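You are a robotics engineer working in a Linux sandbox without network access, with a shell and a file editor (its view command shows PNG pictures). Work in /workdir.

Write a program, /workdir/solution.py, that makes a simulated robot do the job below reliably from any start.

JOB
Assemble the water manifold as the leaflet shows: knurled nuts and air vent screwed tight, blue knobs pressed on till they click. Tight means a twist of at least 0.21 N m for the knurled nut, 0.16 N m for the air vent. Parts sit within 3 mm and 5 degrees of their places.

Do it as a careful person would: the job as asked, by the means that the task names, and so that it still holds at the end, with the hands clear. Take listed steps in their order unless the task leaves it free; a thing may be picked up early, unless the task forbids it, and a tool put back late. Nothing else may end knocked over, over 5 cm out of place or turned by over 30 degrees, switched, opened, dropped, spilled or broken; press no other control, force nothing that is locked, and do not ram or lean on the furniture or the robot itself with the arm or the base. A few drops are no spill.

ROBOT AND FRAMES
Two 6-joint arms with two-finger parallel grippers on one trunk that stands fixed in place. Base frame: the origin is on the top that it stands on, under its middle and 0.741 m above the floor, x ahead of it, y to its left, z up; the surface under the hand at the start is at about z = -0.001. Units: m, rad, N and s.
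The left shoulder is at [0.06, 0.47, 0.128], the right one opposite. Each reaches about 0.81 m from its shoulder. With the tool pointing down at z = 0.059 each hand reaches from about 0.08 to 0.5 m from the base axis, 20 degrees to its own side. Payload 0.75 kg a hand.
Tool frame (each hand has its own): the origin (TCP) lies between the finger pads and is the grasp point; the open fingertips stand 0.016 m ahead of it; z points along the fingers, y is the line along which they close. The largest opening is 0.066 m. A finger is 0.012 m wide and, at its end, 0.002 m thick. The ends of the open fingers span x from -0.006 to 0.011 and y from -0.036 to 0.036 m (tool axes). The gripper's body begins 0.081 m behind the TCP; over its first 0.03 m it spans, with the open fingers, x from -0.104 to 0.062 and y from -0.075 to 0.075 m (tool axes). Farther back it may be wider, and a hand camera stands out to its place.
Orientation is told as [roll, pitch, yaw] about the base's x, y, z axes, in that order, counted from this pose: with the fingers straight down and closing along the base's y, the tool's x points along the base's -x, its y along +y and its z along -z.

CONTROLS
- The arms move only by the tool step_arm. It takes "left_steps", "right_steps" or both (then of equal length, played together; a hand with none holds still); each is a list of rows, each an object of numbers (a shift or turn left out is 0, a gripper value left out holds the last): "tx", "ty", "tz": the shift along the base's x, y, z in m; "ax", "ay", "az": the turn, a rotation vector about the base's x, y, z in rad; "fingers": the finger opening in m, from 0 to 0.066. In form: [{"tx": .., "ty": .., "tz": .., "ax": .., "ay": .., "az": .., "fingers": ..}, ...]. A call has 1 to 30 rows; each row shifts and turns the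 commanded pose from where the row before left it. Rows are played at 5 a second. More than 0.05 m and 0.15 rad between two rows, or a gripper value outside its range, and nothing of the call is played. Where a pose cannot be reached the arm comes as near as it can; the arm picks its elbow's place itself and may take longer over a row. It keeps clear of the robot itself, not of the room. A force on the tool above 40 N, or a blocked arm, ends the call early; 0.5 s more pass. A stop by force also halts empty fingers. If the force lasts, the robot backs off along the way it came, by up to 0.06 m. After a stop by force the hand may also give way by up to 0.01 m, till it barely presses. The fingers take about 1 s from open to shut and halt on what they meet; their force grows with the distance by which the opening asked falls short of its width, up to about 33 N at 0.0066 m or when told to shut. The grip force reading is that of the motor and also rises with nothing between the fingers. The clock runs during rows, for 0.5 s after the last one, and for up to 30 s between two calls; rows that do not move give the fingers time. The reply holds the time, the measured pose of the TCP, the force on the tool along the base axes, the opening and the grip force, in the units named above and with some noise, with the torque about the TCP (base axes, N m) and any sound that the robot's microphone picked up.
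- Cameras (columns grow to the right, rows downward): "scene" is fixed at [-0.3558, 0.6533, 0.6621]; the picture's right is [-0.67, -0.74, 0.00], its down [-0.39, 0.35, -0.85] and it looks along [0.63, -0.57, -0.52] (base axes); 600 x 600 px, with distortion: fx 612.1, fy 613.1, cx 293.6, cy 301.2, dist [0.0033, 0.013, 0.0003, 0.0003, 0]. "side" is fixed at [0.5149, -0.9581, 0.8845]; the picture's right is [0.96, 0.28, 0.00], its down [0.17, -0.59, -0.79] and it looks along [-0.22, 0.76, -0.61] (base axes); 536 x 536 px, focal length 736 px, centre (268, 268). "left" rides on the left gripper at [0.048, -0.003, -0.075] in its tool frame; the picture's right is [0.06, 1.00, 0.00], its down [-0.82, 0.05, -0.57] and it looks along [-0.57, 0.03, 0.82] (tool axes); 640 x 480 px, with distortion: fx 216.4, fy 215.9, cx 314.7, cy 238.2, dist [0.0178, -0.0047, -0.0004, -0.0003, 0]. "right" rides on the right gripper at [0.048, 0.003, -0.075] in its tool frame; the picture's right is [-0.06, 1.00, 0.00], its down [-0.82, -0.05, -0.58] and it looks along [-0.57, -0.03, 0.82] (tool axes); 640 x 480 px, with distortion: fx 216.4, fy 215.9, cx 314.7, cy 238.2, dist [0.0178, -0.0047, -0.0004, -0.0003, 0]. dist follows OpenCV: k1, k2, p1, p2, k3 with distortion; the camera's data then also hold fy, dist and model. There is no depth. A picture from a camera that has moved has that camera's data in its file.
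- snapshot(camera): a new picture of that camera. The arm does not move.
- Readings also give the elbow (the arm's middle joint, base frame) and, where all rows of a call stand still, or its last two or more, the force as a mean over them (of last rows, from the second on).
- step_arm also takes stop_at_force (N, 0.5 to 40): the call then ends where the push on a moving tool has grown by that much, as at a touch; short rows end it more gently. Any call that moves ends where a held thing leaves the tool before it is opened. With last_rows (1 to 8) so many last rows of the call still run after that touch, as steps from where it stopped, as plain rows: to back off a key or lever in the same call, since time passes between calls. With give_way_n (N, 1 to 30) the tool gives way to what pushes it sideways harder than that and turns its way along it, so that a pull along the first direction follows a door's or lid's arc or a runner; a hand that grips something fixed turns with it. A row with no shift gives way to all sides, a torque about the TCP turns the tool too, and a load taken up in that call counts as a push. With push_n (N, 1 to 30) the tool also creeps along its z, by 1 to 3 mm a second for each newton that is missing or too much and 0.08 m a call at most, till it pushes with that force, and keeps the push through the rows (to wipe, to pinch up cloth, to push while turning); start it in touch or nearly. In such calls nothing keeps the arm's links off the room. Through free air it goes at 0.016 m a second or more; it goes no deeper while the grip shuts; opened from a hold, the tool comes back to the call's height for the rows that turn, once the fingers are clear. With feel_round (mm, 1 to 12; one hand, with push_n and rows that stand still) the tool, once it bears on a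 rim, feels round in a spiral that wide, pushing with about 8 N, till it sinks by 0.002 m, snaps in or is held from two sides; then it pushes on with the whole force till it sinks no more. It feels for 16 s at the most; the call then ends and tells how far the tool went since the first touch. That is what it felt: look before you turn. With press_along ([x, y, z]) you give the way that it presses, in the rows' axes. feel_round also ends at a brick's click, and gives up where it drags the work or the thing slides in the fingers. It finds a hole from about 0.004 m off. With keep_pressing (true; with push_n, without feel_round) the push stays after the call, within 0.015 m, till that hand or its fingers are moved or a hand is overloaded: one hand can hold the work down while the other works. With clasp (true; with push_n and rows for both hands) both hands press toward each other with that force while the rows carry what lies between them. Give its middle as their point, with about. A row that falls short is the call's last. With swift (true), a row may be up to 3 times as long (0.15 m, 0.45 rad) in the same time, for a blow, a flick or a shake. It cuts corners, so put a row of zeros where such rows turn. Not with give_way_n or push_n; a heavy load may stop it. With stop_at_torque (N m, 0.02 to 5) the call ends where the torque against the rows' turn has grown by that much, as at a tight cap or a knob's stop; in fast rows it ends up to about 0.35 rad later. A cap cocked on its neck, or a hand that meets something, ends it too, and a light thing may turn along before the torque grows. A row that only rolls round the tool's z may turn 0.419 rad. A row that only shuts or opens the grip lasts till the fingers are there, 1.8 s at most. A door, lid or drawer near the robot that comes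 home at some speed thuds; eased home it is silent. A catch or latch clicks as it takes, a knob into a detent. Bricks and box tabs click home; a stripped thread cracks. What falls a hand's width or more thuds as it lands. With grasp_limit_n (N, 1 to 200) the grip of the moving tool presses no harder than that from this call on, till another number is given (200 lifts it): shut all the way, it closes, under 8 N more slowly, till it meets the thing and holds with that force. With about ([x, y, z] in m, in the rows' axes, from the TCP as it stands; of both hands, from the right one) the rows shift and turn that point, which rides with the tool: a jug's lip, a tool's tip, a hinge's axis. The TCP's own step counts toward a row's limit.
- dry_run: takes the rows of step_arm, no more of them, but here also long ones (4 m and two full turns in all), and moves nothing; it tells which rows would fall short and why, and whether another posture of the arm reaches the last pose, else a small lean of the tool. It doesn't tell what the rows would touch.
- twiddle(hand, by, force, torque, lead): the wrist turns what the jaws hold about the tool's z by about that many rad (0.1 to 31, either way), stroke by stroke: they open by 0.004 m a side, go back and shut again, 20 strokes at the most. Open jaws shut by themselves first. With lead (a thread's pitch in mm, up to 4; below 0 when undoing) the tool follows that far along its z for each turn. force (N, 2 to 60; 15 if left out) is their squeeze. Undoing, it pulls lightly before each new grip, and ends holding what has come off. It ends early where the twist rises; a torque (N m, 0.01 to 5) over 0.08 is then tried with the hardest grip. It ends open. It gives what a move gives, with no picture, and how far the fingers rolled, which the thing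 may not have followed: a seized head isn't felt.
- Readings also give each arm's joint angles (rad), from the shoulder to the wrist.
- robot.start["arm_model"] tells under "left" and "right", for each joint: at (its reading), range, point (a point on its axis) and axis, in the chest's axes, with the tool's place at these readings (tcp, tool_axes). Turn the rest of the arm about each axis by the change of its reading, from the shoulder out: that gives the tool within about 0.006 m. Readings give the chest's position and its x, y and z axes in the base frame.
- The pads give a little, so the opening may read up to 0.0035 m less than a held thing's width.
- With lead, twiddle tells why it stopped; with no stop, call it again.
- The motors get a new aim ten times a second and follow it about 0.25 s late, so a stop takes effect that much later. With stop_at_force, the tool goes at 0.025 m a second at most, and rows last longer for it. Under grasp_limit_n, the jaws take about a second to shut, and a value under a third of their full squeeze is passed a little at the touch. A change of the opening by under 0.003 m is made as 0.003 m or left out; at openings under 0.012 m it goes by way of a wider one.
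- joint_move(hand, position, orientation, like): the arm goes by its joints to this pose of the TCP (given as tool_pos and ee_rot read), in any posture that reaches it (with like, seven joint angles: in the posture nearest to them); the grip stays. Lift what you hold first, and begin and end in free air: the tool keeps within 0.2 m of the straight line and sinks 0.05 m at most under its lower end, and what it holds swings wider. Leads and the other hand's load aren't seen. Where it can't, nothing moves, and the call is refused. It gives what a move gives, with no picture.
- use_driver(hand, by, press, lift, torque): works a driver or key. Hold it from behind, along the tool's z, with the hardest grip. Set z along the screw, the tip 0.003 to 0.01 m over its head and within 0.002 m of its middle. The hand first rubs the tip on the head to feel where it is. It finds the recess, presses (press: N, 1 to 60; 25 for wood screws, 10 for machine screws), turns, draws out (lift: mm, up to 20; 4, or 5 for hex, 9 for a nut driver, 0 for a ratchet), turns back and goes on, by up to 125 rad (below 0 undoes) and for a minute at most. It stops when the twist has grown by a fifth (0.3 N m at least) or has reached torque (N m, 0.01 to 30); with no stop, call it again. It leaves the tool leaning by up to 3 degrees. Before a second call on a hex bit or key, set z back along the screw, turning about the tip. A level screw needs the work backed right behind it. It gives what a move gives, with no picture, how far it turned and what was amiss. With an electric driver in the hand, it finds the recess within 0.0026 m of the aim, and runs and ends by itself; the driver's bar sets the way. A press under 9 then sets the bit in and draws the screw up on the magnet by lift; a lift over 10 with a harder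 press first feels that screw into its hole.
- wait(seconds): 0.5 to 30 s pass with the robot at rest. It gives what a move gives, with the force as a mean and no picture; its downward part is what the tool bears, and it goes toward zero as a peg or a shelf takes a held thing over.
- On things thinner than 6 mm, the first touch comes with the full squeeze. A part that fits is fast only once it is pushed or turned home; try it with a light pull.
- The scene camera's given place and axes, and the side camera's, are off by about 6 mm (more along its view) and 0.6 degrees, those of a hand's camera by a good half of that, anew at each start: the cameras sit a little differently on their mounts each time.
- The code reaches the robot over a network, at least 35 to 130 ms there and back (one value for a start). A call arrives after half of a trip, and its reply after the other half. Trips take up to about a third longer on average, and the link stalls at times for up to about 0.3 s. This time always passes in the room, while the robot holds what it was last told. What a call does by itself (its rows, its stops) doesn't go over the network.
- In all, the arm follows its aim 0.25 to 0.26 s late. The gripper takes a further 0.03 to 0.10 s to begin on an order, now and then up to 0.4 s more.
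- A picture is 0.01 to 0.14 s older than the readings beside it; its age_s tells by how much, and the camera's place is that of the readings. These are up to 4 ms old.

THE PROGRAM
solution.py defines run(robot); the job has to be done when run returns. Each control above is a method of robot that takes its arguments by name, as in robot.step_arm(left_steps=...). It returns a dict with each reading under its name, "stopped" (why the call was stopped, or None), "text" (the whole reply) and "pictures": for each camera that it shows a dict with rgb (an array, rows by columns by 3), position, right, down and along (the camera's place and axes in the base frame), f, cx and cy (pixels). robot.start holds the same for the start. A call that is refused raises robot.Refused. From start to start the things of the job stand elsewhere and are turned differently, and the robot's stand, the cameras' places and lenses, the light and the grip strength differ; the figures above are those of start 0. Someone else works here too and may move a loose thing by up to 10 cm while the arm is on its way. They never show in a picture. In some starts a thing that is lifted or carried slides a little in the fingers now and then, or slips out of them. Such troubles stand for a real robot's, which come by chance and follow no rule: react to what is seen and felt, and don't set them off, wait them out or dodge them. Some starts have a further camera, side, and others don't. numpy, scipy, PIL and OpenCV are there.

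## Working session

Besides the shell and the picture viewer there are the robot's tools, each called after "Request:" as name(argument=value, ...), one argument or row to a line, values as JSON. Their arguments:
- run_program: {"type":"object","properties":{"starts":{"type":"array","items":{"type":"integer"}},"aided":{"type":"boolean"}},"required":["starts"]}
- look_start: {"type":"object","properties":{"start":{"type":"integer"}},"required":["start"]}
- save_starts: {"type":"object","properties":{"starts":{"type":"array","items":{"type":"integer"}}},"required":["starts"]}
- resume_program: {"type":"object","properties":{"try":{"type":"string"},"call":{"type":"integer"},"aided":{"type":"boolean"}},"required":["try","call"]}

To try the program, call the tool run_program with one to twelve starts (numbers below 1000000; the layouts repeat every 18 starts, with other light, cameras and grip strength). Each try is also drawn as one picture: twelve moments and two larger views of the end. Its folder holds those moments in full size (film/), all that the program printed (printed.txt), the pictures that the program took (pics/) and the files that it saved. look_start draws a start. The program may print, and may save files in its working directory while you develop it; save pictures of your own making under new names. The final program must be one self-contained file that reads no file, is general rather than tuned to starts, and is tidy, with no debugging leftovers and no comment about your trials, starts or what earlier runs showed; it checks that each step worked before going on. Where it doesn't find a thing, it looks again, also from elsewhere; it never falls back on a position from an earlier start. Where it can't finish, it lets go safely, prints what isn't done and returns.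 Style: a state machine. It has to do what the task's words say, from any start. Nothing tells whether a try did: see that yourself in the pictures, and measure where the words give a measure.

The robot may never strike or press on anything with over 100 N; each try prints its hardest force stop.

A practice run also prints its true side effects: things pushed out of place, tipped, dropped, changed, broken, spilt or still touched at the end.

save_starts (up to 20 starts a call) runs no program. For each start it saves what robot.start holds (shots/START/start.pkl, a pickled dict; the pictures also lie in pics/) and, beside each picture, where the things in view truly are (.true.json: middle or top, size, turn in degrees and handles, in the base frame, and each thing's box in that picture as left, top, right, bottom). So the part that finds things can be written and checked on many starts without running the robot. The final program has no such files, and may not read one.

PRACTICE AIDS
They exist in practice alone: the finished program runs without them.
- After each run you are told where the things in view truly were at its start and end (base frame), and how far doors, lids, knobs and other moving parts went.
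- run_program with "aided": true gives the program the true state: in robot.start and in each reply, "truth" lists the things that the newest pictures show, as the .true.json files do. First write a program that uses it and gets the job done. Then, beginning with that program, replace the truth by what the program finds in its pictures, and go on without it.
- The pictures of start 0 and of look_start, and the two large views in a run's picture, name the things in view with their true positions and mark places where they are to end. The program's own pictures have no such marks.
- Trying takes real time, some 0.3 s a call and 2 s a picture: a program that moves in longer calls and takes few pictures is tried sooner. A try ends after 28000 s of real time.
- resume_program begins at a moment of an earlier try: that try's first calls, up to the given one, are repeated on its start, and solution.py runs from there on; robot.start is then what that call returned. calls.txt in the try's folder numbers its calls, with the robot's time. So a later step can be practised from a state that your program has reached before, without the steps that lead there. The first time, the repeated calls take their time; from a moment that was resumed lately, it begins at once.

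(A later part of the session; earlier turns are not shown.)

```bash
cd /workdir && cat src/b_things.py src/d_parts.py
```

```text
from a_geometry import *


# ---------------------------------------------------------------- what the things look like
# Board frame: origin in the middle of the board's top, x away from the robot, y to its left.

BOARD_HALF = np.array([150, 290]) * MM
TABLE_Z = -8 * MM
BAR_X, BAR_Z, BAR_HALF, PORT_Z = -70 * MM, 30 * MM, 152 * MM, 64 * MM
VALVE_PORTS = [np.array([BAR_X, y * MM, PORT_Z]) for y in (100, 40, -20, -80)]
VENT_PORT = np.array([BAR_X, -136 * MM, PORT_Z])
HOLDERS = np.array([(-99, 196, 0), (-41, 196, 0), (-99, 254, 0), (-41, 254, 0), (80, -240, 0)]) * MM


def mm(*values):
    return np.array(values, float) * MM


def board_shape():
    shape = Shape()
    corners = [mm(-150, -290, -1.4), mm(150, -290, -1.4), mm(150, 290, -1.4), mm(-150, 290, -1.4)]
    for a, b in zip(corners, corners[1:] + corners[:1]):
        for k in range(4):
            shape.line(a + (b - a) * k / 4, a + (b - a) * (k + 1) / 4)
    return shape


def bar_shape():
    """The bare manifold bar where it nominally stands."""
    shape = Shape()
    shape.cylinder(mm(-70, -152.2, 30), mm(-70, 122, 30), 18.15 * MM, rims=(1, 0))
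    shape.cylinder(mm(-70, 122, 30), mm(-70, 138, 30), 22 * MM, rims=(0, 0), wall=0)
    shape.cylinder(mm(-70, 138, 30), mm(-70, 152.8, 30), 12.8 * MM, rims=(0, 1))
    for port in VALVE_PORTS + [VENT_PORT]:
        shape.cylinder(port - mm(0, 0, 14), port, 11 * MM, rims=(0, 1), wall=0)
        shape.circle(port, EZ, 8.6 * MM)
    for port in VALVE_PORTS:
        y = port[1] / MM
        shape.cylinder(mm(-87, y, 26.8), mm(-109.6, y, 26.8), 9.7 * MM, rims=(0, 0.5), wall=0.5)
        label = [mm(-87.25, y - 13.2, 39.5), mm(-87.25, y + 13.2, 39.5),
                 mm(-82.3, y + 13.2, 44.8), mm(-82.3, y - 13.2, 44.8)]
        for a, b in zip(label, label[1:] + label[:1]):
            shape.line(a, b, facing=(-1, 0, 0.7))
    for y in (-108, 70):
        for side in (-1, 1):
            shape.line(mm(-116, y + side * 10.8, 3.6), mm(-85, y + side * 10.8, 3.6))
            shape.line(mm(-55, y + side * 10.8, 3.6), mm(-24, y + side * 10.8, 3.6))
            shape.line(mm(-70 + side * 49.8, y - 7, 3.6), mm(-70 + side * 49.8, y + 7, 3.6))
            shape.circle(mm(-70, y + side * 5.15, 30), EY, 19.35 * MM)
    return shape


def finger_shape(opening):
    """The straight edges of both fingers in the tool's frame."""
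    edges = [((7.65, 0.1, 16.15), (-0.4, 0.15, 16.35)), ((-2.15, 0.35, 14.4), (-25.6, 6.9, -49.8)),
             ((8.5, 3.8, 14.45), (15.35, 19.45, -20.15)), ((9.6, 6.75, -41.35), (6.85, 4.8, -25.75)),
             ((10.85, 7.0, -43.7), (19.15, 7.95, -52.5)), ((11.9, 8.35, -55.2), (-0.85, 8.15, -55.25))]
    shape = Shape()
    for side in (-1, 1):
        for ends in edges:
            shape.line(*[(mm(*end) + EY * opening / 2) * [1, side, 1] for end in ends])
    return shape


def finger_hulls(opening):
    """Corners of convex pieces that cover both fingers, in the tool's frame."""
    wedge = mm((8.7, 0, 16.3), (-1.4, 0, 16.4), (8.5, 2.5, 16), (-26, 7, -50), (-18, 7.5, -60), (15.5, 20, -21),
               (10, 7, -43), (-18, 30, -60))
    root = mm((10, 7, -43), (22, 7, -45), (27, 8, -53), (16, 9, -58), (-18, 8, -60), (-18, 9, -72),
              (17, 45, -30), (27, 45, -50), (-18, 45, -72))
    return [(hull + EY * opening / 2) * [1, side, 1] for hull in (wedge, root) for side in (-1, 1)]


COLOURS = ["brass", "steel", "blue", "red", "white", "dark"]


@dataclass(eq=False)
class Kind:
    """A kind of round part. Its frame sits in its middle, with z along its axis."""

    name: str
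    stack: list         # cylinders (bottom, top, radius, colour), in mm above its foot
    discs: list         # marks on their ends (height, radius, colour), in mm
    cue: str            # the colour by which it is sought
    least_like: float   # how well a picture has to match to show one
    stances: tuple      # the tilts at which it can rest on a flat top, in degrees
    grip_height: float  # where it is pinched, above its middle
    grip_width: float
    levels: np.ndarray  # its middle's height when clear of its seat, loosely on, and home
    torque: float       # the twist that tightens it; none for a push fit

    def __post_init__(self):
        self.height, self.radius = self.stack[-1][1] * MM, max(radius for _, _, radius, _ in self.stack) * MM
        self.tall = self.height > 2 * self.radius
        self.clear_z, self.loose_z, self.home_z = self.levels
        self.cue_heights = [self.at((a + b) / 2)[2] for a, b, _, colour in self.stack if colour == self.cue]
        self.shape = Shape()
        for bottom, top, radius, _ in self.stack:
            self.shape.cylinder(self.at(bottom), self.at(top), radius * MM)
        for height, radius, _ in self.discs:
            self.shape.circle(self.at(height), EZ, radius * MM)

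    def at(self, height):
        return (height * MM - self.height / 2) * EZ

    @cached_property
    def skin(self):
        """Points of the surface with their normals, areas and colours."""
        rings = []
        for bottom, top, radius, colour in self.stack:
            rings += [(radius, z, 0, COLOURS.index(colour)) for z in np.arange(bottom + 0.5, top)]
            for z, up in ((bottom, -1), (top, 1)):
                for r in np.arange(0.5, radius):
                    mark = next((mark for height, edge, mark in self.discs if height == z and r < edge), colour)
                    rings.append((r, z, up, COLOURS.index(mark)))
        radius, z, up, colour = np.repeat(rings, 48, axis=0).T
        t = np.arange(len(z)) * 2 * np.pi / 48
        normals = np.c_[np.cos(t) * (up == 0), np.sin(t) * (up == 0), up]
        points = np.c_[radius * np.cos(t), radius * np.sin(t), z] * MM + self.at(0)
        return points, normals, radius * 2 * np.pi / 48, colour.astype(int)

    @cached_property
    def looks(self):
        """For views 5 degrees apart: even samples of what shows, their colours, and its area in square mm."""
        points, normals, areas, colours = self.skin
        picks, totals = [], []
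        for eye in turn(np.outer(np.arange(0, 181, 5) * DEG, EY)) @ EZ:
            showing = np.cumsum(areas * np.maximum(normals @ eye, 0) * ~hidden(points, eye, self.shape.solids, -1e-4))
            picks.append(np.searchsorted(showing, (np.arange(200) + 0.5) / 200 * showing[-1]))
            totals.append(showing[-1])
        return points[np.array(picks)], colours[np.array(picks)], np.array(totals)

    def rest(self, middles, axes):
        """The middles, raised or lowered till the part touches the board or the table."""
        points = middles[:, None] + self.skin[0][::11] @ frames_along(axes, -EZ).transpose(0, 2, 1)
        return middles + np.outer((ground(points) - points[..., 2]).max(1), EZ)


def beyond_board(points):
    """How far outside the board's edge the points lie, negative on the board."""
    return np.maximum(abs(points[..., 0]) - BOARD_HALF[0], abs(points[..., 1]) - BOARD_HALF[1])


def ground(points):
    return np.where(beyond_board(points) > 0, TABLE_Z, 0)


BOARD, BAR = board_shape(), bar_shape()
INSERT = Kind("valve insert",
              [(0, 14, 6.7, "brass"), (14, 16, 10.9, "steel"), (16, 32, 6.2, "steel"), (32, 45, 3.8, "brass")], [],
              cue="brass", least_like=0.17, stances=(0, 104), grip_height=2 * MM, grip_width=11.5 * MM,
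              levels=mm(86.5, 80.5, 72.7), torque=0)
NUT = Kind("knurled nut", [(0, 16, 15.7, "brass")], [(16, 7.2, "dark"), (0, 11.3, "dark")],
           cue="brass", least_like=0.36, stances=(0, 90, 180), grip_height=1.5 * MM, grip_width=30.7 * MM,
           levels=mm(103.5, 68.3, 63.8), torque=0.3)
VENT = Kind("air vent", [(0, 12, 7, "brass"), (12, 41, 14.7, "steel"), (41, 51, 5.5, "red")], [],
            cue="red", least_like=0.15, stances=(0, 90), grip_height=1.5 * MM, grip_width=29 * MM,
            levels=mm(89.5, 82.5, 78.2), torque=0.25)
KNOB = Kind("valve knob", [(0, 16, 18.3, "blue"), (16, 19, 15.5, "blue")], [(19, 9, "white")],
            cue="blue", least_like=0.4, stances=(0, 90, 180), grip_height=0, grip_width=35.8 * MM,
            levels=mm(105, 100, 93.8), torque=0)
KINDS = [INSERT, NUT, VENT, KNOB]
from c_vision import *


# ---------------------------------------------------------------- finding loose parts

class Part:
    """A part at a place in the board's frame."""

    def __init__(self, kind, middle, axis=EZ):
        self.kind, self.middle, self.axis = kind, np.array(middle), np.array(axis)
        self.pose = frame(swing(EZ, axis), middle)
        self.solids = kind.shape.solids_at(self.pose)
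        self.tilt = angle(EZ, axis)

    def moved(self, pose):
        return Part(self.kind, carry(pose, self.middle), pose[:3, :3] @ self.axis)


class View:
    """A picture in which parts are sought; what is known already is blanked out."""

    def __init__(self, picture, known):
        self.picture, self.eye, self.back = picture, picture.camera[:3, 3], inverse(picture.camera)
        self.open = np.pad(picture.free[2:-2, 2:-2], 2)
        self.blank(known, 2.5 * MM)
        lighter = self.against_ground()
        rough = cv2.blur(abs(lighter - cv2.GaussianBlur(lighter, (0, 0), 2)), (3, 3))
        odd = np.maximum(ramp(abs(lighter + 0.1), 0.2, 0.45), ramp(rough, 0.025, 0.07))
        brass, blue, red, plain = (picture.colours[name] for name in ("brass", "blue", "red", "plain"))
        dark, glare = ramp(-lighter, 0.4, 0.9), ramp(lighter, 0.15, 0.35)
        suits = {"brass": brass + (1 - np.maximum(brass, blue)) * np.maximum(0.3 * odd, 0.6 * glare + 0.5 * dark),
                 "steel": plain * (0.4 + 0.35 * odd), "blue": blue + 0.3 * plain * odd, "red": 2 * red - 0.5,
                 "white": plain * (0.4 + 0.6 * np.maximum(glare, picture.colours["light"])),
                 "dark": np.maximum(dark * (1 - blue), 0.5 * brass)}
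        self.suits = 2 * np.stack([suits[name] for name in COLOURS], -1) - 1

    def against_ground(self):
        """How much lighter each pixel is than the board or the table behind it, as a logarithm."""
        height, width = self.open.shape
        rays = self.picture.rays(np.stack(np.meshgrid(np.arange(3.5, width, 8), np.arange(3.5, height, 8)), -1))
        rays = cv2.resize(np.float32(rays @ self.back[:3, :3]), (width, height))
        beyond = beyond_board(self.eye + rays * self.eye[2] / np.maximum(-rays[..., 2:], 1e-3))
        grey = np.log(self.picture.smooth.mean(2) + 0.03)
        lighter = np.zeros_like(grey)
        for region in (beyond < 0, beyond >= 0):
            near = region & (self.open > 0) & (beyond < 40 * MM)
            if near.any():
                step = grey - np.median(grey[near][::7])
                usual = np.float32(region & (abs(step) < 0.35)) * self.open
                lighter += region * (step - cv2.blur(step * usual, (81, 81)) / (cv2.blur(usual, (81, 81)) + 0.01))
        return lighter

    def blank(self, solids, margin):
        self.open = self.open * self.picture.outside([carry(self.back, hull_of(solid, margin)) for solid in solids], 1)

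    def pixels(self, points):
        pixels = np.clip(self.picture.project(carry(self.back, points)) + 0.5, 0, np.array(self.open.shape[::-1]) - 1)
        return pixels[..., 1].astype(int), pixels[..., 0].astype(int)

    def likeness(self, kind, middles, axes):
        """For each pose: the area that looks right less the area that looks wrong, the area that shows, the whole."""
        points, colours, areas = kind.looks
        toward = unit(self.eye - middles)
        look = np.round(np.arccos(np.clip((toward * axes).sum(1), -1, 1)) / (5 * DEG)).astype(int)
        rows, columns = self.pixels(middles[:, None] + points[look] @ frames_along(axes, toward).transpose(0, 2, 1))
        shows = self.open[rows, columns]
        suits = self.suits[rows, columns, colours[look]] * shows
        patches = np.array([(suits * (colours[look] == COLOURS.index(name))).mean(1) for name in ("brass", "red")])
        return areas[look] * [suits.mean(1) + 2 * np.minimum(patches, 0).sum(0), shows.mean(1), 1 + 0 * look]

    def spots(self, colour):
        """The rays through the patches of a colour, each with the patch's size in square mm."""
        mask = np.uint8(self.picture.colours[colour] * self.open > 0.5)
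        _, _, stats, middles = cv2.connectedComponentsWithStats(mask)
        rays = self.picture.rays(middles[1:])
        for count, local, ray in zip(stats[1:, 4], rays, rays @ self.back[:3, :3]):
            if ray[2] < -0.45 * length(ray) and count > 5:
                yield count * (self.eye[2] / ray[2] / self.picture.focal[0] / MM) ** 2 / length(local), ray

    def point_on(self, ray, heights):
        return self.eye + np.multiply.outer((heights - self.eye[2]) / ray[2], ray)


def likeness(views, kind, middles, axes):
    """The same over several views, of which the near ones count more."""
    return sum(view.likeness(kind, middles, axes) * (0.25 / length(view.eye - middles[0])) ** 2 for view in views)


def tilted_axes(tilt, count):
    """Axes with that tilt, headed all round."""
    return turn(np.outer(np.arange(count if np.sin(tilt) > 0.1 else 1) * 2 * np.pi / count, EZ)) @ turn(tilt * EY) @ EZ


def resting_axes(kind, stance, point):
    """The ways a part can rest in that stance near the point, also tipped over the board's edge."""
    axes = tilted_axes(stance * DEG, 24)
    if abs(beyond_board(point) - 8 * MM) > max(kind.height, 25 * MM):
        return axes
    outward = np.eye(3)[(abs(point[:2]) - BOARD_HALF).argmax()] * np.sign(point)
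    tips = (0, 17) if kind.tall else (0, 16, 23, 31)
    return np.vstack([axes @ turn(np.cross(EZ, outward) * tip * DEG).T for tip in tips])


def climb(views, kind, middles, axes):
    """The likeliest pose near the given ones, as a part, with its likeness."""
    random = np.random.default_rng(0)
    for spread in (6, 3, 1.5, 0.7):
        best = np.argsort(-likeness(views, kind, middles, axes)[0])[np.arange(120) % min(len(axes), 6)]
        steps = random.normal(0, spread, (120, 3)) * (np.arange(120) >= 6)[:, None]
        axes = np.einsum("nij,nj->ni", turn(steps * EZ * 2 * DEG), axes[best])
        middles = kind.rest(middles[best] + steps * MM, axes)
    scores = likeness(views, kind, middles, axes)
    best = scores[0].argmax()
    return Part(kind, middles[best], axes[best]), scores[:, best]


def explain(views, view, colour, ray):
    """The part that best explains a patch of colour, with its likeness."""
    point, found = view.point_on(ray, 10 * MM), []
    views = [other for other in views if other is view or other.likeness(KNOB, point[None], EZ[None])[1] > 0]
    for kind in (kind for kind in KINDS if kind.cue == colour):
        for stance in kind.stances:
            axes, middles = resting_axes(kind, stance, point), []
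            for height in kind.cue_heights:
                middle = np.tile(point, (len(axes), 1))
                for _ in range(2):
                    middle = view.point_on(ray, (kind.rest(middle, axes) + height * axes)[:, 2]) - height * axes
                middles.append(middle)
            axes = np.tile(axes, (len(middles), 1))
            found.append(climb(views, kind, kind.rest(np.vstack(middles), axes), axes))
    found.sort(key=lambda f: -f[1][0])  # DEV
    found[0][0].rival = found[1][1][0] / max(found[0][1][0], 1), found[1][0].kind.name, round(found[1][0].tilt / DEG)  # DEV
    return max(found, key=lambda pair: pair[1][0])


def on_bench(point):
    """Whether loose parts can lie there; the leaflet stands behind the board's left half."""
    return beyond_board(point) < 130 * MM and point[0] < (195 if point[1] > -50 * MM else 240) * MM


def find_parts(views, where=on_bench):
    """The parts that the views show, each blanked out as it is found."""
    parts = []
    for colour in ("red", "blue", "brass"):
        spots = sorted(((size, ray, view) for view in views for size, ray in view.spots(colour)), key=lambda s: -s[0])
        for size, ray, view in spots:
            point = view.point_on(ray, 15 * MM)
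            if 15 < size < 2500 and where(point) and view.open[view.pixels(point)]:
                part, (right, shows, whole) = explain(views, view, colour, ray)
                part.info = "%s %d q %.2f shows %.2f rival %.2f %s %d" % (colour, size, right / max(shows, 1), shows / whole, *part.rival)  # DEV
                if right > part.kind.least_like * max(shows, 0.5 * whole):
                    parts.append(part)
                    for other in views:
                        other.blank(part.solids, 2 * MM)
                else: log("   no", part.kind.name, fmt(part.middle), part.info)  # DEV
    return parts


def fit_part(picture, part, shifts, tilts, axes=np.eye(3), others=(), offsets=np.zeros((1, 6)), pivot=0.0):
    """The part as the picture's edges show it, and their agreement from 0 to 1.

    It may be off by the shifts along the given axes and by the tilts about a pivot so far above its middle,
    and is sought from each of the offsets.
    """
    back, both = inverse(picture.camera), np.kron(np.eye(2), axes)
    seen = np.kron(np.eye(2), back[:3, :3]) @ both
    others = [(carry(back, a), carry(back, b), r) for a, b, r in others]
    fit = max((Fit(picture, part.kind.shape, back @ part.pose, seen @ inverse(spread_of(shifts, tilts)) @ seen.T,
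                   carry(back, part.middle + pivot * EZ), others, back @ nudged(part.pose, both @ offset), spacing=2)
               for offset in offsets), key=lambda f: f.score)
    picture.fits.append(fit)  # DEV
    pose = picture.camera @ fit.pose
    return Part(part.kind, pose[:3, 3], pose[:3, 2]), fit.score


def fit_resting(picture, part, others):
    on_edge = abs(beyond_board(part.middle)) < max(part.kind.height / 2, part.kind.radius)
    tipped = on_edge and min(abs(part.tilt - stance * DEG) for stance in part.kind.stances) > 2 * DEG
    tilt = (6 if tipped else 0.5) * DEG
    return fit_part(picture, part, mm(3, 3, 0.4), [tilt, tilt, 8 * DEG], others=others)


def fit_held(picture, part, tool):
    """A part between the fingers can slide along them and swivel about the line of their closing."""
    unmasked = copy(picture)
    unmasked.free = np.ones_like(picture.free)
    offsets = [np.r_[mm(x, 0, z), 0, pitch * DEG, 0]
               for x, z, pitch in ((0, 0, 0), (4, 2, 0), (-4, -2, 0), (0, 7, 0), (0, 0, 14), (0, 0, -14))]
    return fit_part(unmasked, part, mm(2.5, 0.4, 2.5), np.array([1, 5, 1]) * DEG, tool[:3, :3], offsets=offsets)


def fit_seated(picture, part, others):
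    """A part on a port can stand proud of its seat, and lean."""
    offsets = [np.r_[0, 0, z, 0, 0, 0] for z in mm(0, 4, 8, 12, 17)]
    return fit_part(picture, part, mm(0.15, 0.15, 8), 2.5 * DEG, others=others, offsets=offsets,
                    pivot=7 * MM - part.kind.height / 2)


class Bench:
    """What is known of the work: the loose parts, and the bar with the parts that are fitted to it."""

    def __init__(self):
        self.loose, self.fitted, self.shape, self.bar = [], [], BAR, np.eye(4)
        self.seats = [Part(kind, [*port[:2], kind.home_z])
                      for kind in KINDS for port in ([VENT_PORT] if kind is VENT else VALVE_PORTS)]

    fixed_solids = property(lambda self: self.shape.solids_at(self.bar))
    open_seats = property(lambda self: [seat for seat in self.seats if seat not in self.fitted])

    def loose_solids(self, skip=None):
        return [solid for part in self.loose if part is not skip for solid in part.solids]

    def at_level(self, seat, level):
        """The seat's part with its middle at that level over the bar as it stands."""
        return Part(seat.kind, carry(self.bar, [*seat.middle[:2], level]))

    def fill(self, seat):
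        self.fitted.append(seat)
        self.shape = self.shape.joined(seat.kind.shape, seat.pose)

    def take_stock(self, pictures):
        self.loose = find_parts([View(picture, self.fixed_solids) for picture in pictures])

    def review(self, picture, around, skip=None, load=()):
        """Brings the loose parts near a point up to date, and returns those that are new there."""
        view, kept = View(picture, self.fixed_solids + list(load)), []
        for part in self.loose:
            right, shows, whole = view.likeness(part.kind, part.middle[None], part.axis[None])[:, 0]
            gone = length(part.middle - around) < 0.08 and shows > 0.8 * whole and right < -0.5 * shows
            if gone: log("   gone", part.kind.name, fmt(part.middle), right / shows)  # DEV
            if part is not skip and not gone:
                kept.append(part)
        view.blank([solid for part in kept for solid in part.solids], 3 * MM)
        new = find_parts([view], lambda point: on_bench(point) and length(point - around) < 0.12)
        self.loose = kept + new
        return new

    def find_again(self, picture, part):
        """The part as a picture from nearby shows it, or None if it has gone."""
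        found = [new for new in self.review(picture, part.middle, skip=part) if new.kind is part.kind]
        nearest = min(found, key=lambda new: length(new.middle - part.middle), default=None)
        if nearest is None or length(nearest.middle - part.middle) > 15 * MM:
            exact, score = fit_resting(picture, part, self.fixed_solids)
            log("  again: unseen %.2f" % score, versus(exact))  # DEV
            if score < 0.5:
                return nearest
        else:
            self.loose.remove(nearest)
            exact, score = fit_resting(picture, nearest, self.fixed_solids)
            log("  again %.2f" % score, versus(nearest), versus(exact), nearest.info)  # DEV
            if score < 0.3:
                exact = nearest
        self.loose.append(exact)
        return exact
```

```bash
cd /workdir && cat src/c_vision.py src/f_plan.py
```

```text
from b_things import *


# ---------------------------------------------------------------- pictures

class Picture:
    """One picture with its lens; points are given in the camera's own frame."""

    def __init__(self, data):
        self.rgb = np.asarray(data["rgb"], np.float32) / 255
        self.height, self.width = self.rgb.shape[:2]
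        self.focal = np.array([data["f"], data.get("fy", data["f"])], float)
        self.centre = np.array([data["cx"], data["cy"]], float) - 0.4
        self.dist = np.array(data.get("dist", np.zeros(5)), float)
        axes = Rotation.from_matrix(np.c_[data["right"], data["down"], data["along"]]).as_matrix()
        self.told = frame(axes, data["position"])
        self.free = np.ones(self.rgb.shape[:2], np.float32)
        self.smooth = cv2.GaussianBlur(self.rgb, (0, 0), 0.7)
        self.contrast = self.smooth @ np.float32([[0.3, 0.6, 0.1], [0.5, -0.5, 0], [0.45, 0.45, -0.9]]).T

    def project(self, points):
        depth = np.maximum(points[..., 2], 1e-3)
        x, y = points[..., 0] / depth, points[..., 1] / depth
        k1, k2, p1, p2 = self.dist[:4]
        rr = np.minimum(x * x + y * y, 4.5)
        gain = 1 + k1 * rr + k2 * rr * rr + np.clip(2 * p1 * y + 2 * p2 * x, -0.02, 0.02)
        return np.stack([x * gain + p2 * rr, y * gain + p1 * rr], -1) * self.focal + self.centre

    def rays(self, pixels):
        pixels = np.asarray(pixels, float)
        rays = np.concatenate([(pixels - self.centre) / self.focal, np.ones(pixels.shape[:-1] + (1,))], -1)
        for _ in range(4):
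            rays[..., :2] += (pixels - self.project(rays)) / self.focal
        return rays

    def outside(self, hulls, margin):
        """A map that is 0 where these convex bodies show, or within that many pixels, and 1 elsewhere."""
        covered = np.zeros(self.free.shape, np.uint8)
        for hull in hulls:
            if hull[:, 2].min() > 0:
                cv2.fillConvexPoly(covered, cv2.convexHull(np.round(self.project(hull)).astype(np.int32)), 1)
        return np.float32(1) - cv2.dilate(covered, np.ones((2 * margin + 1,) * 2))

    @staticmethod
    def sample(image, pixels):
        """The image's values at the pixels, zero outside of it."""
        flat = np.clip(pixels, -9, 9999).astype(np.float32).reshape(-1, 2)
        padded = np.zeros(((len(flat) // 512 + 1) * 512, 2), np.float32)
        padded[:len(flat)] = flat
        values = cv2.remap(image, padded.reshape(-1, 512, 2), None, cv2.INTER_LINEAR)
        return values.reshape((-1,) + image.shape[2:])[:len(flat)].reshape(pixels.shape[:-1] + image.shape[2:])

    @cached_property
    def colours(self):
        """Maps from 0 to 1 of how brassy, blue, red, colourless, light and grey each pixel is."""
        rgb = cv2.GaussianBlur(self.rgb, (0, 0), 1.0)
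        few = rgb[::4, ::4].reshape(-1, 3)
        middling = np.vstack([few[(few.min(1) > 0.15) & (few.max(1) < 0.97)], np.ones(3, np.float32)])
        rgb = rgb / np.median(middling / middling[:, 1:2], axis=0) / np.float32(np.percentile(few[:, 1], 95))
        r, g, b = cv2.split(rgb)
        top, low = rgb.max(2) + 0.06, rgb.min(2)
        plain = 1 - ramp(1 - (low + 0.06) / top, 0.25, 0.4)
        return {"brass": ramp((np.minimum(r, 1.5 * g) - b) / top, 0.15, 0.35) * ramp((g - b) / top, 0.04, 0.14),
                "blue": ramp((b - r) / top, 0.25, 0.4) * ramp((b - g) / top, 0.06, 0.16),
                "red": ramp((r - g) / top, 0.2, 0.35) * (1 - ramp((g - b) / top, 0.06, 0.16)),
                "plain": plain, "light": plain * ramp(g, 0.62, 0.8),
                "grey": plain * ramp(g, 0.12, 0.22) * (1 - ramp(g, 0.62, 0.8))}

    def steps_across(self, pixels, normals, reach, keep=3):
        """Offsets and strengths of the strongest colour steps along each normal."""
        offsets = np.arange(-reach - 1.5, reach + 1.6, 0.5)
        line = pixels[:, None] + offsets[:, None] * normals[:, None]
        along = (normals[:, ::-1] * [1, -1])[:, None]
        profile = sum(self.sample(self.contrast, line + k * along) for k in (-1, 0, 1)) / 3
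        slope = np.linalg.norm(profile[:, 2:] - profile[:, :-2], axis=2)
        before, here, after = slope[:, :-2], slope[:, 1:-1], slope[:, 2:]
        usable = self.sample(self.free, line[:, 2:-2]) > 0.99
        peaks = np.where((here > before) & (here >= after) & usable, here, 0)
        place = offsets[2:-2] + 0.25 * np.clip((after - before) / np.maximum(2 * here - before - after, 1e-9), -1, 1)
        best = np.argsort(-peaks, axis=1)[:, :keep]
        return np.take_along_axis(place, best, 1), np.take_along_axis(peaks, best, 1)


def ramp(x, low, high):
    return np.clip((x - low) / (high - low), 0, 1)


class Match:
    """The edges of a shape at a pose in the camera's frame, with the picture's steps near them."""

    def __init__(self, picture, shape, pose, reach, others=(), spacing=3.0):
        back = inverse(pose)
        others = [(carry(back, a), carry(back, b), r) for a, b, r in others]
        local, tangents, weights = shape.edges(back[:3, 3], spacing / picture.focal[0], others)
        points = carry(pose, local)
        pixels = picture.project(points)
        usable = (picture.sample(picture.free, pixels) > 0.99) & (points[:, 2] > 0.01)
        usable &= (pixels > 3).all(1) & (pixels < [picture.width - 4, picture.height - 4]).all(1)
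        self.local, self.points = local[usable], points[usable]
        self.pixels, self.weights = pixels[usable], weights[usable]
        slopes = np.stack([picture.project(self.points + 1e-6 * e) - self.pixels for e in np.eye(3)], -1) * 1e6
        way = unit(np.einsum("nij,nj->ni", slopes, tangents[usable] @ pose[:3, :3].T))
        self.normals = way[:, ::-1] * [1, -1]
        self.pull = np.einsum("ni,nij->nj", self.normals, slopes)
        self.offsets, strength = picture.steps_across(self.pixels, self.normals, reach)
        self.belief = ramp(strength, 0.012, 0.07)

    def rates(self, pivot):
        """Pixels that each edge moves for a shift, and for a turn about the pivot."""
        return np.c_[self.pull, np.cross(self.points - pivot, self.pull)]

    def nearest(self, moved, blur):
        """The likeliest step for each edge after it moved, and how well it agrees."""
        fit = self.belief * np.exp(-0.5 * ((self.offsets - moved[:, None]) / blur) ** 2)
        rows, best = np.arange(len(fit)), fit.argmax(1)
        return self.offsets[rows, best], fit[rows, best]


class Fit:
    """Fits a shape's pose in the camera's frame to a picture's edges.

    The guess is believed with the given information matrix, which counts shifts and turns about the
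    pivot in the camera's axes.
    """

    def __init__(self, picture, shape, guess, information, pivot, others=(), start=None,
                 reaches=(8, 4, 2), spacing=3.0):
        base = frame(origin=pivot)
        relative = inverse(base) @ guess
        step = np.zeros(6) if start is None else gap(base, start @ inverse(relative))
        self.score, self.count, self.evidence = 0.0, 0, np.zeros((6, 6))
        for reach in reaches:
            self.match = match = Match(picture, shape, nudged(base, step) @ relative, reach, others, spacing)
            if len(match.pixels) < 8:
                self.score = 0.0
                break
            rates, change = match.rates(pivot + step[:3]), np.zeros(6)
            for blur in np.geomspace(0.6 * reach, max(0.2 * reach, 0.55), 6):
                offsets, agree = match.nearest(rates @ change, blur)
                weighted = rates.T * (agree * match.weights / max(blur, 1.0) ** 2)
                self.evidence = weighted @ rates
                change = np.linalg.solve(self.evidence + information, weighted @ offsets - information @ step)
            step = step + change
            agree = match.nearest(rates @ change, 0.8)[1] * match.weights
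            self.score, self.count = agree.sum() / match.weights.sum(), agree.sum()
        self.step, self.pose = step, nudged(base, step) @ relative


def bench_cues(colours, eye):
    """Points of the board's frame, each set with a map of how well a pixel suits it."""
    bar = [mm(-70 + x, y, 33) for y in range(-148, 150, 8) for x in (-8, 8)]
    bar += [port - mm(30, 0, 36) for port in VALVE_PORTS] * 4
    flat = mm(*[(x, y, 0) for x in np.linspace(-170, 170, 26) for y in np.linspace(-310, 310, 47)])
    flat = flat[~hidden(flat, eye, BAR.solids, 2 * MM)]
    beyond = (abs(flat[:, :2]) - BOARD_HALF).max(1)
    telling = (beyond > -25 * MM) | hidden(flat, eye, BAR.solids, 20 * MM)
    return [(np.array(bar), 6 * colours["brass"] - 4.8),
            (flat[(beyond < 0) & telling], colours["grey"] - colours["light"] - colours["brass"] - 0.6),
            (flat[beyond > 0], colours["light"] - colours["grey"] - 0.6)]


def search_bench(picture, guess, spread, pivot, random):
    """The board's rough pose in the camera's frame, by colours, from a guess with that covariance."""
    cues = bench_cues(picture.colours, inverse(guess)[:3, 3])
    middle, scatter, information = np.zeros(6), spread, np.linalg.inv(spread)
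    for blur in (8, 6, 5, 4, 3, 2, 2):
        steps = random.multivariate_normal(middle, scatter, 400)
        score = -0.5 * (steps @ information * steps).sum(1)
        for points, suits in cues:
            moved = (carry(guess, points) - pivot) @ turn(steps[:, 3:]).transpose(0, 2, 1) + pivot + steps[:, None, :3]
            score += picture.sample(cv2.GaussianBlur(suits * picture.free, (0, 0), blur), picture.project(moved)).sum(1)
        best = steps[np.argsort(-score)[:40]]
        scatter, middle = (best - middle).T @ (best - middle) / len(best), best.mean(0)
    return nudged(frame(origin=pivot), middle) @ frame(origin=-pivot) @ guess


def board_guesses(picture, camera):
    """Rough poses of the board in the base frame, from the largest patch of brass before the robot."""
    grid = np.stack(np.meshgrid(np.arange(0.03, 0.5, 0.004), np.arange(-0.36, 0.36, 0.004), 0.04), -1)[:, :, 0]
    brass = picture.sample(picture.colours["brass"] * picture.free, picture.project(carry(inverse(camera), grid)))
    count, labels = cv2.connectedComponents(cv2.morphologyEx(np.uint8(brass > 0.5), cv2.MORPH_CLOSE, np.ones((6, 2))))
    if count < 2:
        return []
    patch = grid[labels == 1 + np.bincount(labels.ravel())[1:].argmax()]
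    along = np.linalg.svd(patch - patch.mean(0), full_matrices=False)[2][0]
    turned = spin(EZ, angle_about(EZ, EY, along * np.sign(along[1])))
    x, y, _ = carry(inverse(turned), patch).T
    return [turned @ frame(origin=[np.median(x) - BAR_X, middle, 0])
            for middle in ((y.min() + y.max()) / 2, y.min() + BAR_HALF, y.max() - BAR_HALF)]


def spread_of(shift, tilt):
    """Covariance of a pose with these standard deviations (one value or three each)."""
    return np.diag(np.r_[np.broadcast_to(shift, 3), np.broadcast_to(tilt, 3)] ** 2)
from e_arm import *


# ---------------------------------------------------------------- planning

HOVER = 60 * MM
PINCH = mm(3.2, 0, 12)
CELL = 2.5 * MM
CELLS = np.stack(np.meshgrid(np.arange(-0.55, 0.4, CELL), np.arange(-0.7, 0.7, CELL), 0, indexing="ij"), -1)[:, :, 0]
PITCHES = wrap(np.arange(48) * 7.5 * DEG)
AZIMUTHS = np.arange(24) * 15 * DEG


def box_points(low, high):
    axes = [np.linspace(a, b, int((b - a) / 25) + 2) * MM for a, b in zip(low, high)]
    return np.stack(np.meshgrid(*axes), -1).reshape(-1, 3)


HAND_BODY = np.vstack([box_points((-35, -75, -130), (64, 75, -81)), box_points((30, -25, -100), (70, 25, -60)),
                       box_points((-115, -30, -140), (-30, 30, -85)), box_points((-35, -35, -240), (35, 35, -150))])


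def finger_points(opening):
    edges = [((8.7, 0, 16.3), (10, 7, -43)), ((-1.4, 0, 16.4), (-26, 7, -50)), ((8.5, 2.5, 16), (15.5, 20, -21)),
             ((15.5, 20, -21), (27, 40, -50)), ((-1.4, 2.5, 16), (-18, 30, -60)), ((3.5, 2.5, 16), (0, 32, -50))]
    points = np.vstack([mm(*a) + np.outer(np.linspace(0, 1, 10) ** 1.5, mm(*b) - mm(*a)) for a, b in edges])
    return np.vstack([(points + EY * opening / 2) * [1, side, 1] for side in (-1, 1)])


class Relief:
    """How high things stand over each spot of the board's frame."""

    def __init__(self, bench, arms, skip=None):
        x, y, _ = np.moveaxis(CELLS, -1, 0)
        ahead, aside, _ = np.moveaxis(sum(carry(arm.board, CELLS) for arm in arms) / len(arms), -1, 0)
        post, shoulder = np.hypot(ahead, aside), abs(arms[0].linkage.shoulder)
        mount = np.hypot(np.maximum(ahead - shoulder[0], 0), abs(aside) - shoulder[1])
        robot = [(post < 0.057, 0.06), (post < 0.034, 1), (mount < 0.085, 0.2),
                 ((ahead < shoulder[0] + 0.11) & (abs(aside) > shoulder[1] - 0.11), 0.015)]
        room = [(y > -0.04, np.minimum(TABLE_Z + 1.6 * (x - 0.178), 0.27)), (x > 0.24, 0.06),
                ((x > 0.1) & (y < -0.33), 0.045)]
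        self.heights = np.max([ground(CELLS)] + [np.where(at, z, -1) for at, z in robot + room], 0).astype(np.float32)
        rings = [(holder, holder + 5 * MM * EZ, 11 * MM) for holder in HOLDERS]
        for solid in bench.fixed_solids + bench.loose_solids(skip) + rings:
            hull, footprint = hull_of(solid), np.zeros(x.shape, np.uint8)
            cv2.fillConvexPoly(footprint, cv2.convexHull(np.stack(self.cells(hull)[::-1], -1)), 1)
            np.maximum(self.heights, hull[:, 2].max() + 2 * MM, out=self.heights, where=footprint > 0)
        self.grown = {}

    @staticmethod
    def cells(points):
        cells = np.clip((points - CELLS[0, 0])[..., :2] / CELL + 0.5, 0, np.array(CELLS.shape[:2]) - 1).astype(np.int32)
        return cells[..., 0], cells[..., 1]

    def headroom(self, poses, points, margins):
        """For each margin and pose: the least height of the tool's points over what lies within the margin."""
        points = points @ poses[:, :3, :3].transpose(0, 2, 1) + poses[:, None, :3, 3]
        cells = self.cells(points)
        for margin in set(margins) - set(self.grown):
            span = np.arange(-round(margin / CELL), round(margin / CELL) + 1) * CELL
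            self.grown[margin] = cv2.dilate(self.heights, np.uint8(np.hypot(span, span[:, None]) < margin + CELL / 3))
        return np.array([(points[..., 2] - self.grown[margin][cells]).min(1) for margin in margins])

    def crowding(self, poses, points):
        """A cost for bulky or moving points that come near something; 100 and more is too near."""
        return np.array([100, 3, 1]) @ (self.headroom(poses, points, mm(10, 20, 32.5)) < mm(8, 16, 28)[:, None])

    def finger_crowding(self, poses, opening):
        return np.array([100, 3, 1.5, 0.5]) @ (self.headroom(poses, finger_points(opening), mm(2.5, 5, 7.5, 12.5)) < 0)

    def free_spots(self, arms, near, count=4):
        """Flat, open spots that the arms reach, the best first."""
        flat = (self.heights < ground(CELLS) + MM) & (abs(beyond_board(CELLS)) > CELL) & (beyond_board(CELLS) < 0.12)
        room = cv2.distanceTransform(np.uint8(flat & (CELLS[..., 0] < BOARD_HALF[0])), cv2.DIST_L2, 5) * CELL
        cost = 6 * ramp(-room, -0.06, -0.025) + 100 * (room < 0.025) + 2 * np.linalg.norm(CELLS - near, axis=2)
        for arm in arms:
            reach = np.linalg.norm((carry(arm.board, CELLS) - arm.linkage.shoulder)[..., :2], axis=2)
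            cost += 60 * np.maximum(abs(reach - 0.42) - 0.1, 0) + 100 * (reach > 0.565)
        for _ in range(count):
            spot = CELLS[np.unravel_index(cost.argmin(), cost.shape)]
            cost += 1000 * (np.linalg.norm(CELLS - spot, axis=2) < 0.04)
            yield spot


def strain(arm, poses):
    """A cost for awkward postures; 100 and more is out of reach."""
    q = arm.rough_joints(poses)
    wrists = (arm.board @ poses)[:, :3] @ np.r_[arm.linkage.wrist, 1]
    stretch = np.linalg.norm(wrists - arm.linkage.shoulder, axis=1) / arm.linkage.span
    possible = arm.linkage.allows(q, 0.12) & (q[:, 4] > 0.35) & (abs(q[:, 3]) < 2) & (stretch < 0.978)
    possible &= (wrists[:, 0] > 0.1) | (arm.sign * wrists[:, 1] > 0.05)
    return np.where(possible, 0.15 * abs(q[:, 5]) + 0.4 * abs(q[:, 3]) + stretch + 2 * ramp(stretch, 0.93, 0.98), 100)


def tool_on(kind, pitch, pinch=PINCH):
    """The tool's pose in the frame of a part that it pinches at that angle to its axis."""
    return frame(origin=kind.grip_height * EZ) @ spin(EY, pitch) @ frame(TOOL_DOWN, -TOOL_DOWN @ pinch)


class Holds:
    """For each of the PITCHES, the best way for an arm to hold a part where it is: cost, pose and opening."""

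    def __init__(self, arm, relief, bench, part, rise=HOVER, seated=False):
        kind = part.kind
        poses = frame(frames_along(part.axis, EZ + 0.01 * EX), part.middle) @ spin(EZ, AZIMUTHS)[:, None]
        poses = (poses @ np.array([tool_on(kind, pitch) for pitch in PITCHES])).reshape(-1, 4, 4)
        lean = np.arccos(np.clip(-poses[:, 2, 2], -1, 1))
        costs = 100.0 * ((lean > 80 * DEG) | (abs(poses[:, 2, 1]) > 0.27)) + 2.4 * lean ** 2 + 8 * abs(poses[:, 2, 1])
        some = costs < 100
        costs[some] += np.maximum(strain(arm, poses[some]), strain(arm, shifted(poses[some], rise * EZ)))
        some, openings = costs < 100, np.zeros(len(poses))
        if some.any():
            choices = np.maximum(kind.grip_width + mm(18, 10), 2 * kind.radius + 3 * MM)
            lacking = MM - relief.headroom(poses[some], finger_points(choices[1]), [2.5 * MM])[0]
            tools = poses[some] = shifted(poses[some], np.outer(np.clip(lacking, 0, 3 * MM), EZ))
            tightness = np.array([relief.finger_crowding(tools, opening) for opening in choices]) + [[0], [1]]
            openings[some] = choices[tightness.argmin(0)]
            eyes = tools[:, :3] @ arm.mount[:, 3] + rise * EZ
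            costs[some] += tightness.min(0) + relief.crowding(tools, HAND_BODY)
            if seated:
                bearing = unit((eyes - part.middle)[:, :2])
                costs[some] += abs(bearing[:, 1]) + 0.3 * bearing[:, 0] + 3 * (eyes[:, 2] < 0.14)
            else:
                top = part.middle + kind.height / 2 * part.axis
                costs[some] += 4 * hidden(eyes, part.middle, bench.fixed_solids, 3 * MM)
                costs[some] += hidden(2 * top - eyes, top, bench.fixed_solids, 5 * MM)
                costs[some] += relief.finger_crowding(shifted(tools, (rise - 10 * MM) * EZ), WIDE_OPEN)
        best = costs.reshape(len(AZIMUTHS), -1).argmin(0) * len(PITCHES) + np.arange(len(PITCHES))
        self.part, self.costs, self.poses, self.openings = part, costs[best], poses[best], openings[best]


class Move:
    """The best way to take a part by one set of holds and to leave it by another, on a seat or aside."""

    def __init__(self, arm, taking, leaving, seat=None):
        askew = abs(PITCHES) > DEG
        costs = taking.costs + leaving.costs + 2.5 * askew
        if seat and not (seat.kind.tall and taking.part.tilt > 45 * DEG):
            costs = costs + 100 * askew
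        k = costs.argmin()
        self.arm, self.seat, self.cost, self.pitch = arm, seat, costs[k], PITCHES[k]
        self.part, self.grasp, self.opening = taking.part, taking.poses[k], taking.openings[k]
        self.goal, self.release, self.release_opening = leaving.part, leaving.poses[k], leaving.openings[k]
        self.taken = copy(taking)
        self.taken.costs = np.where(PITCHES == self.pitch, 0, 100)


def cheapest(moves):
    return min((move for move in moves if move and move.cost < 100), key=lambda move: move.cost, default=None)


class Planner:
    """Works out how one loose part gets to one of the seats."""

    def __init__(self, bench, arms, part, seats):
        self.bench, self.arms, self.part = bench, arms, part
        self.relief = Relief(bench, arms, skip=part)
        kind = part.kind
        rise = kind.clear_z + 12 * MM - kind.loose_z
        self.seatings = [(arm, seat, Holds(arm, self.relief, bench, bench.at_level(seat, kind.loose_z), rise, True))
                         for arm in arms for seat in seats]
        self.seatings = [seating for seating in self.seatings if seating[2].costs[0] < 100]

    def holds(self, part):
        return {arm: Holds(arm, self.relief, self.bench, part) for arm in self.arms}

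    def straight(self, holds):
        return cheapest(Move(arm, holds[arm], leaving, seat) for arm, seat, leaving in self.seatings)

    def aside(self, holds):
        """The best move to a free spot from which the part gets on more easily."""
        kind, moves = self.part.kind, []
        takers = [arm for arm in holds if holds[arm].costs.min() < 100]
        fitter = min(self.seatings, key=lambda seating: seating[2].costs[0], default=self.arms)[0]
        arms = [fitter] if fitter in takers else self.arms
        lying = kind.tall and self.part.tilt > 45 * DEG
        for tilt in kind.stances[1:] if lying else (0,) if self.part.tilt < 45 * DEG else (15, 97.5):
            for spot in self.relief.free_spots(arms, self.part.middle):
                for axis in tilted_axes(tilt * DEG, 8):
                    there = self.holds(Part(kind, kind.rest(spot[None], axis[None])[0], axis))
                    move, onward = cheapest(Move(arm, holds[arm], there[arm]) for arm in takers), self.straight(there)
                    if move:
                        move.cost += 2 + min(onward.cost if onward else 40, 40)
                        moves.append(move)
            if cheapest(moves):
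                break
        return cheapest(moves)

    def best_move(self):
        """Its rank puts awkward parts first, while the ports around are still bare."""
        holds = self.holds(self.part)
        move = self.straight(holds)
        if not move or move.cost > 12:
            move = cheapest([move, self.aside(holds)])
        if move:
            awkward = all(hold.costs[0] >= 100 for hold in holds.values())
            move.rank = (not awkward, awkward and move.seat is not None, move.cost)
        return move


def route(arm, relief, goal, load):
    """Joint angles along a clear way to the goal; load holds points of what the tool carries."""
    start, end = arm.q, arm.joints_for(goal)
    hub = arm.linkage.solve(frame(TOOL_DOWN, [0.23, arm.sign * 0.2, 0.16]))
    points, best = np.vstack([HAND_BODY, finger_points(arm.opening), *load]), (np.inf, None)
    for lift in (0, 0.06, 0.12, 0.2, 0.3, 0.45):
        for place in (None, start, end, hub):
            wrist_turn = [] if place is None else [np.r_[place[:3], start[3:]], np.r_[place[:3], end[3:]]]
            stops = [start] + [q - lift * np.eye(6)[1] for q in [start] + wrist_turn + [end]] + [end]
            path = np.vstack([a + np.outer(eased(length((b - a) / [0.08, 0.08, 0.1, 0.14, 0.14, 0.14])), b - a)
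                              for a, b in zip(stops, stops[1:]) if length(b - a) > 0] + [end])
            cost = len(path) + 3 * relief.crowding(arm.pose_at(path), points).sum()
            best = min(best, (cost, path), key=lambda pair: pair[0])
    log("  route", len(best[1]), "crowd", (best[0] - len(best[1])) // 3)  # DEV
    return best[1]


def rolling_range(arm, relief):
    """How far the hand can roll either way where it stands, as the first and the last reading."""
    rolls = np.linspace(-2.8, 2.8, 57)
    poses = arm.pose @ spin(EZ, rolls - arm.rolled)
    blocked = rolls[relief.crowding(poses, HAND_BODY) >= 100]
    return (max(blocked[blocked < arm.rolled] + 0.2, default=rolls[0]),
            min(blocked[blocked > arm.rolled] - 0.2, default=rolls[-1]))
```

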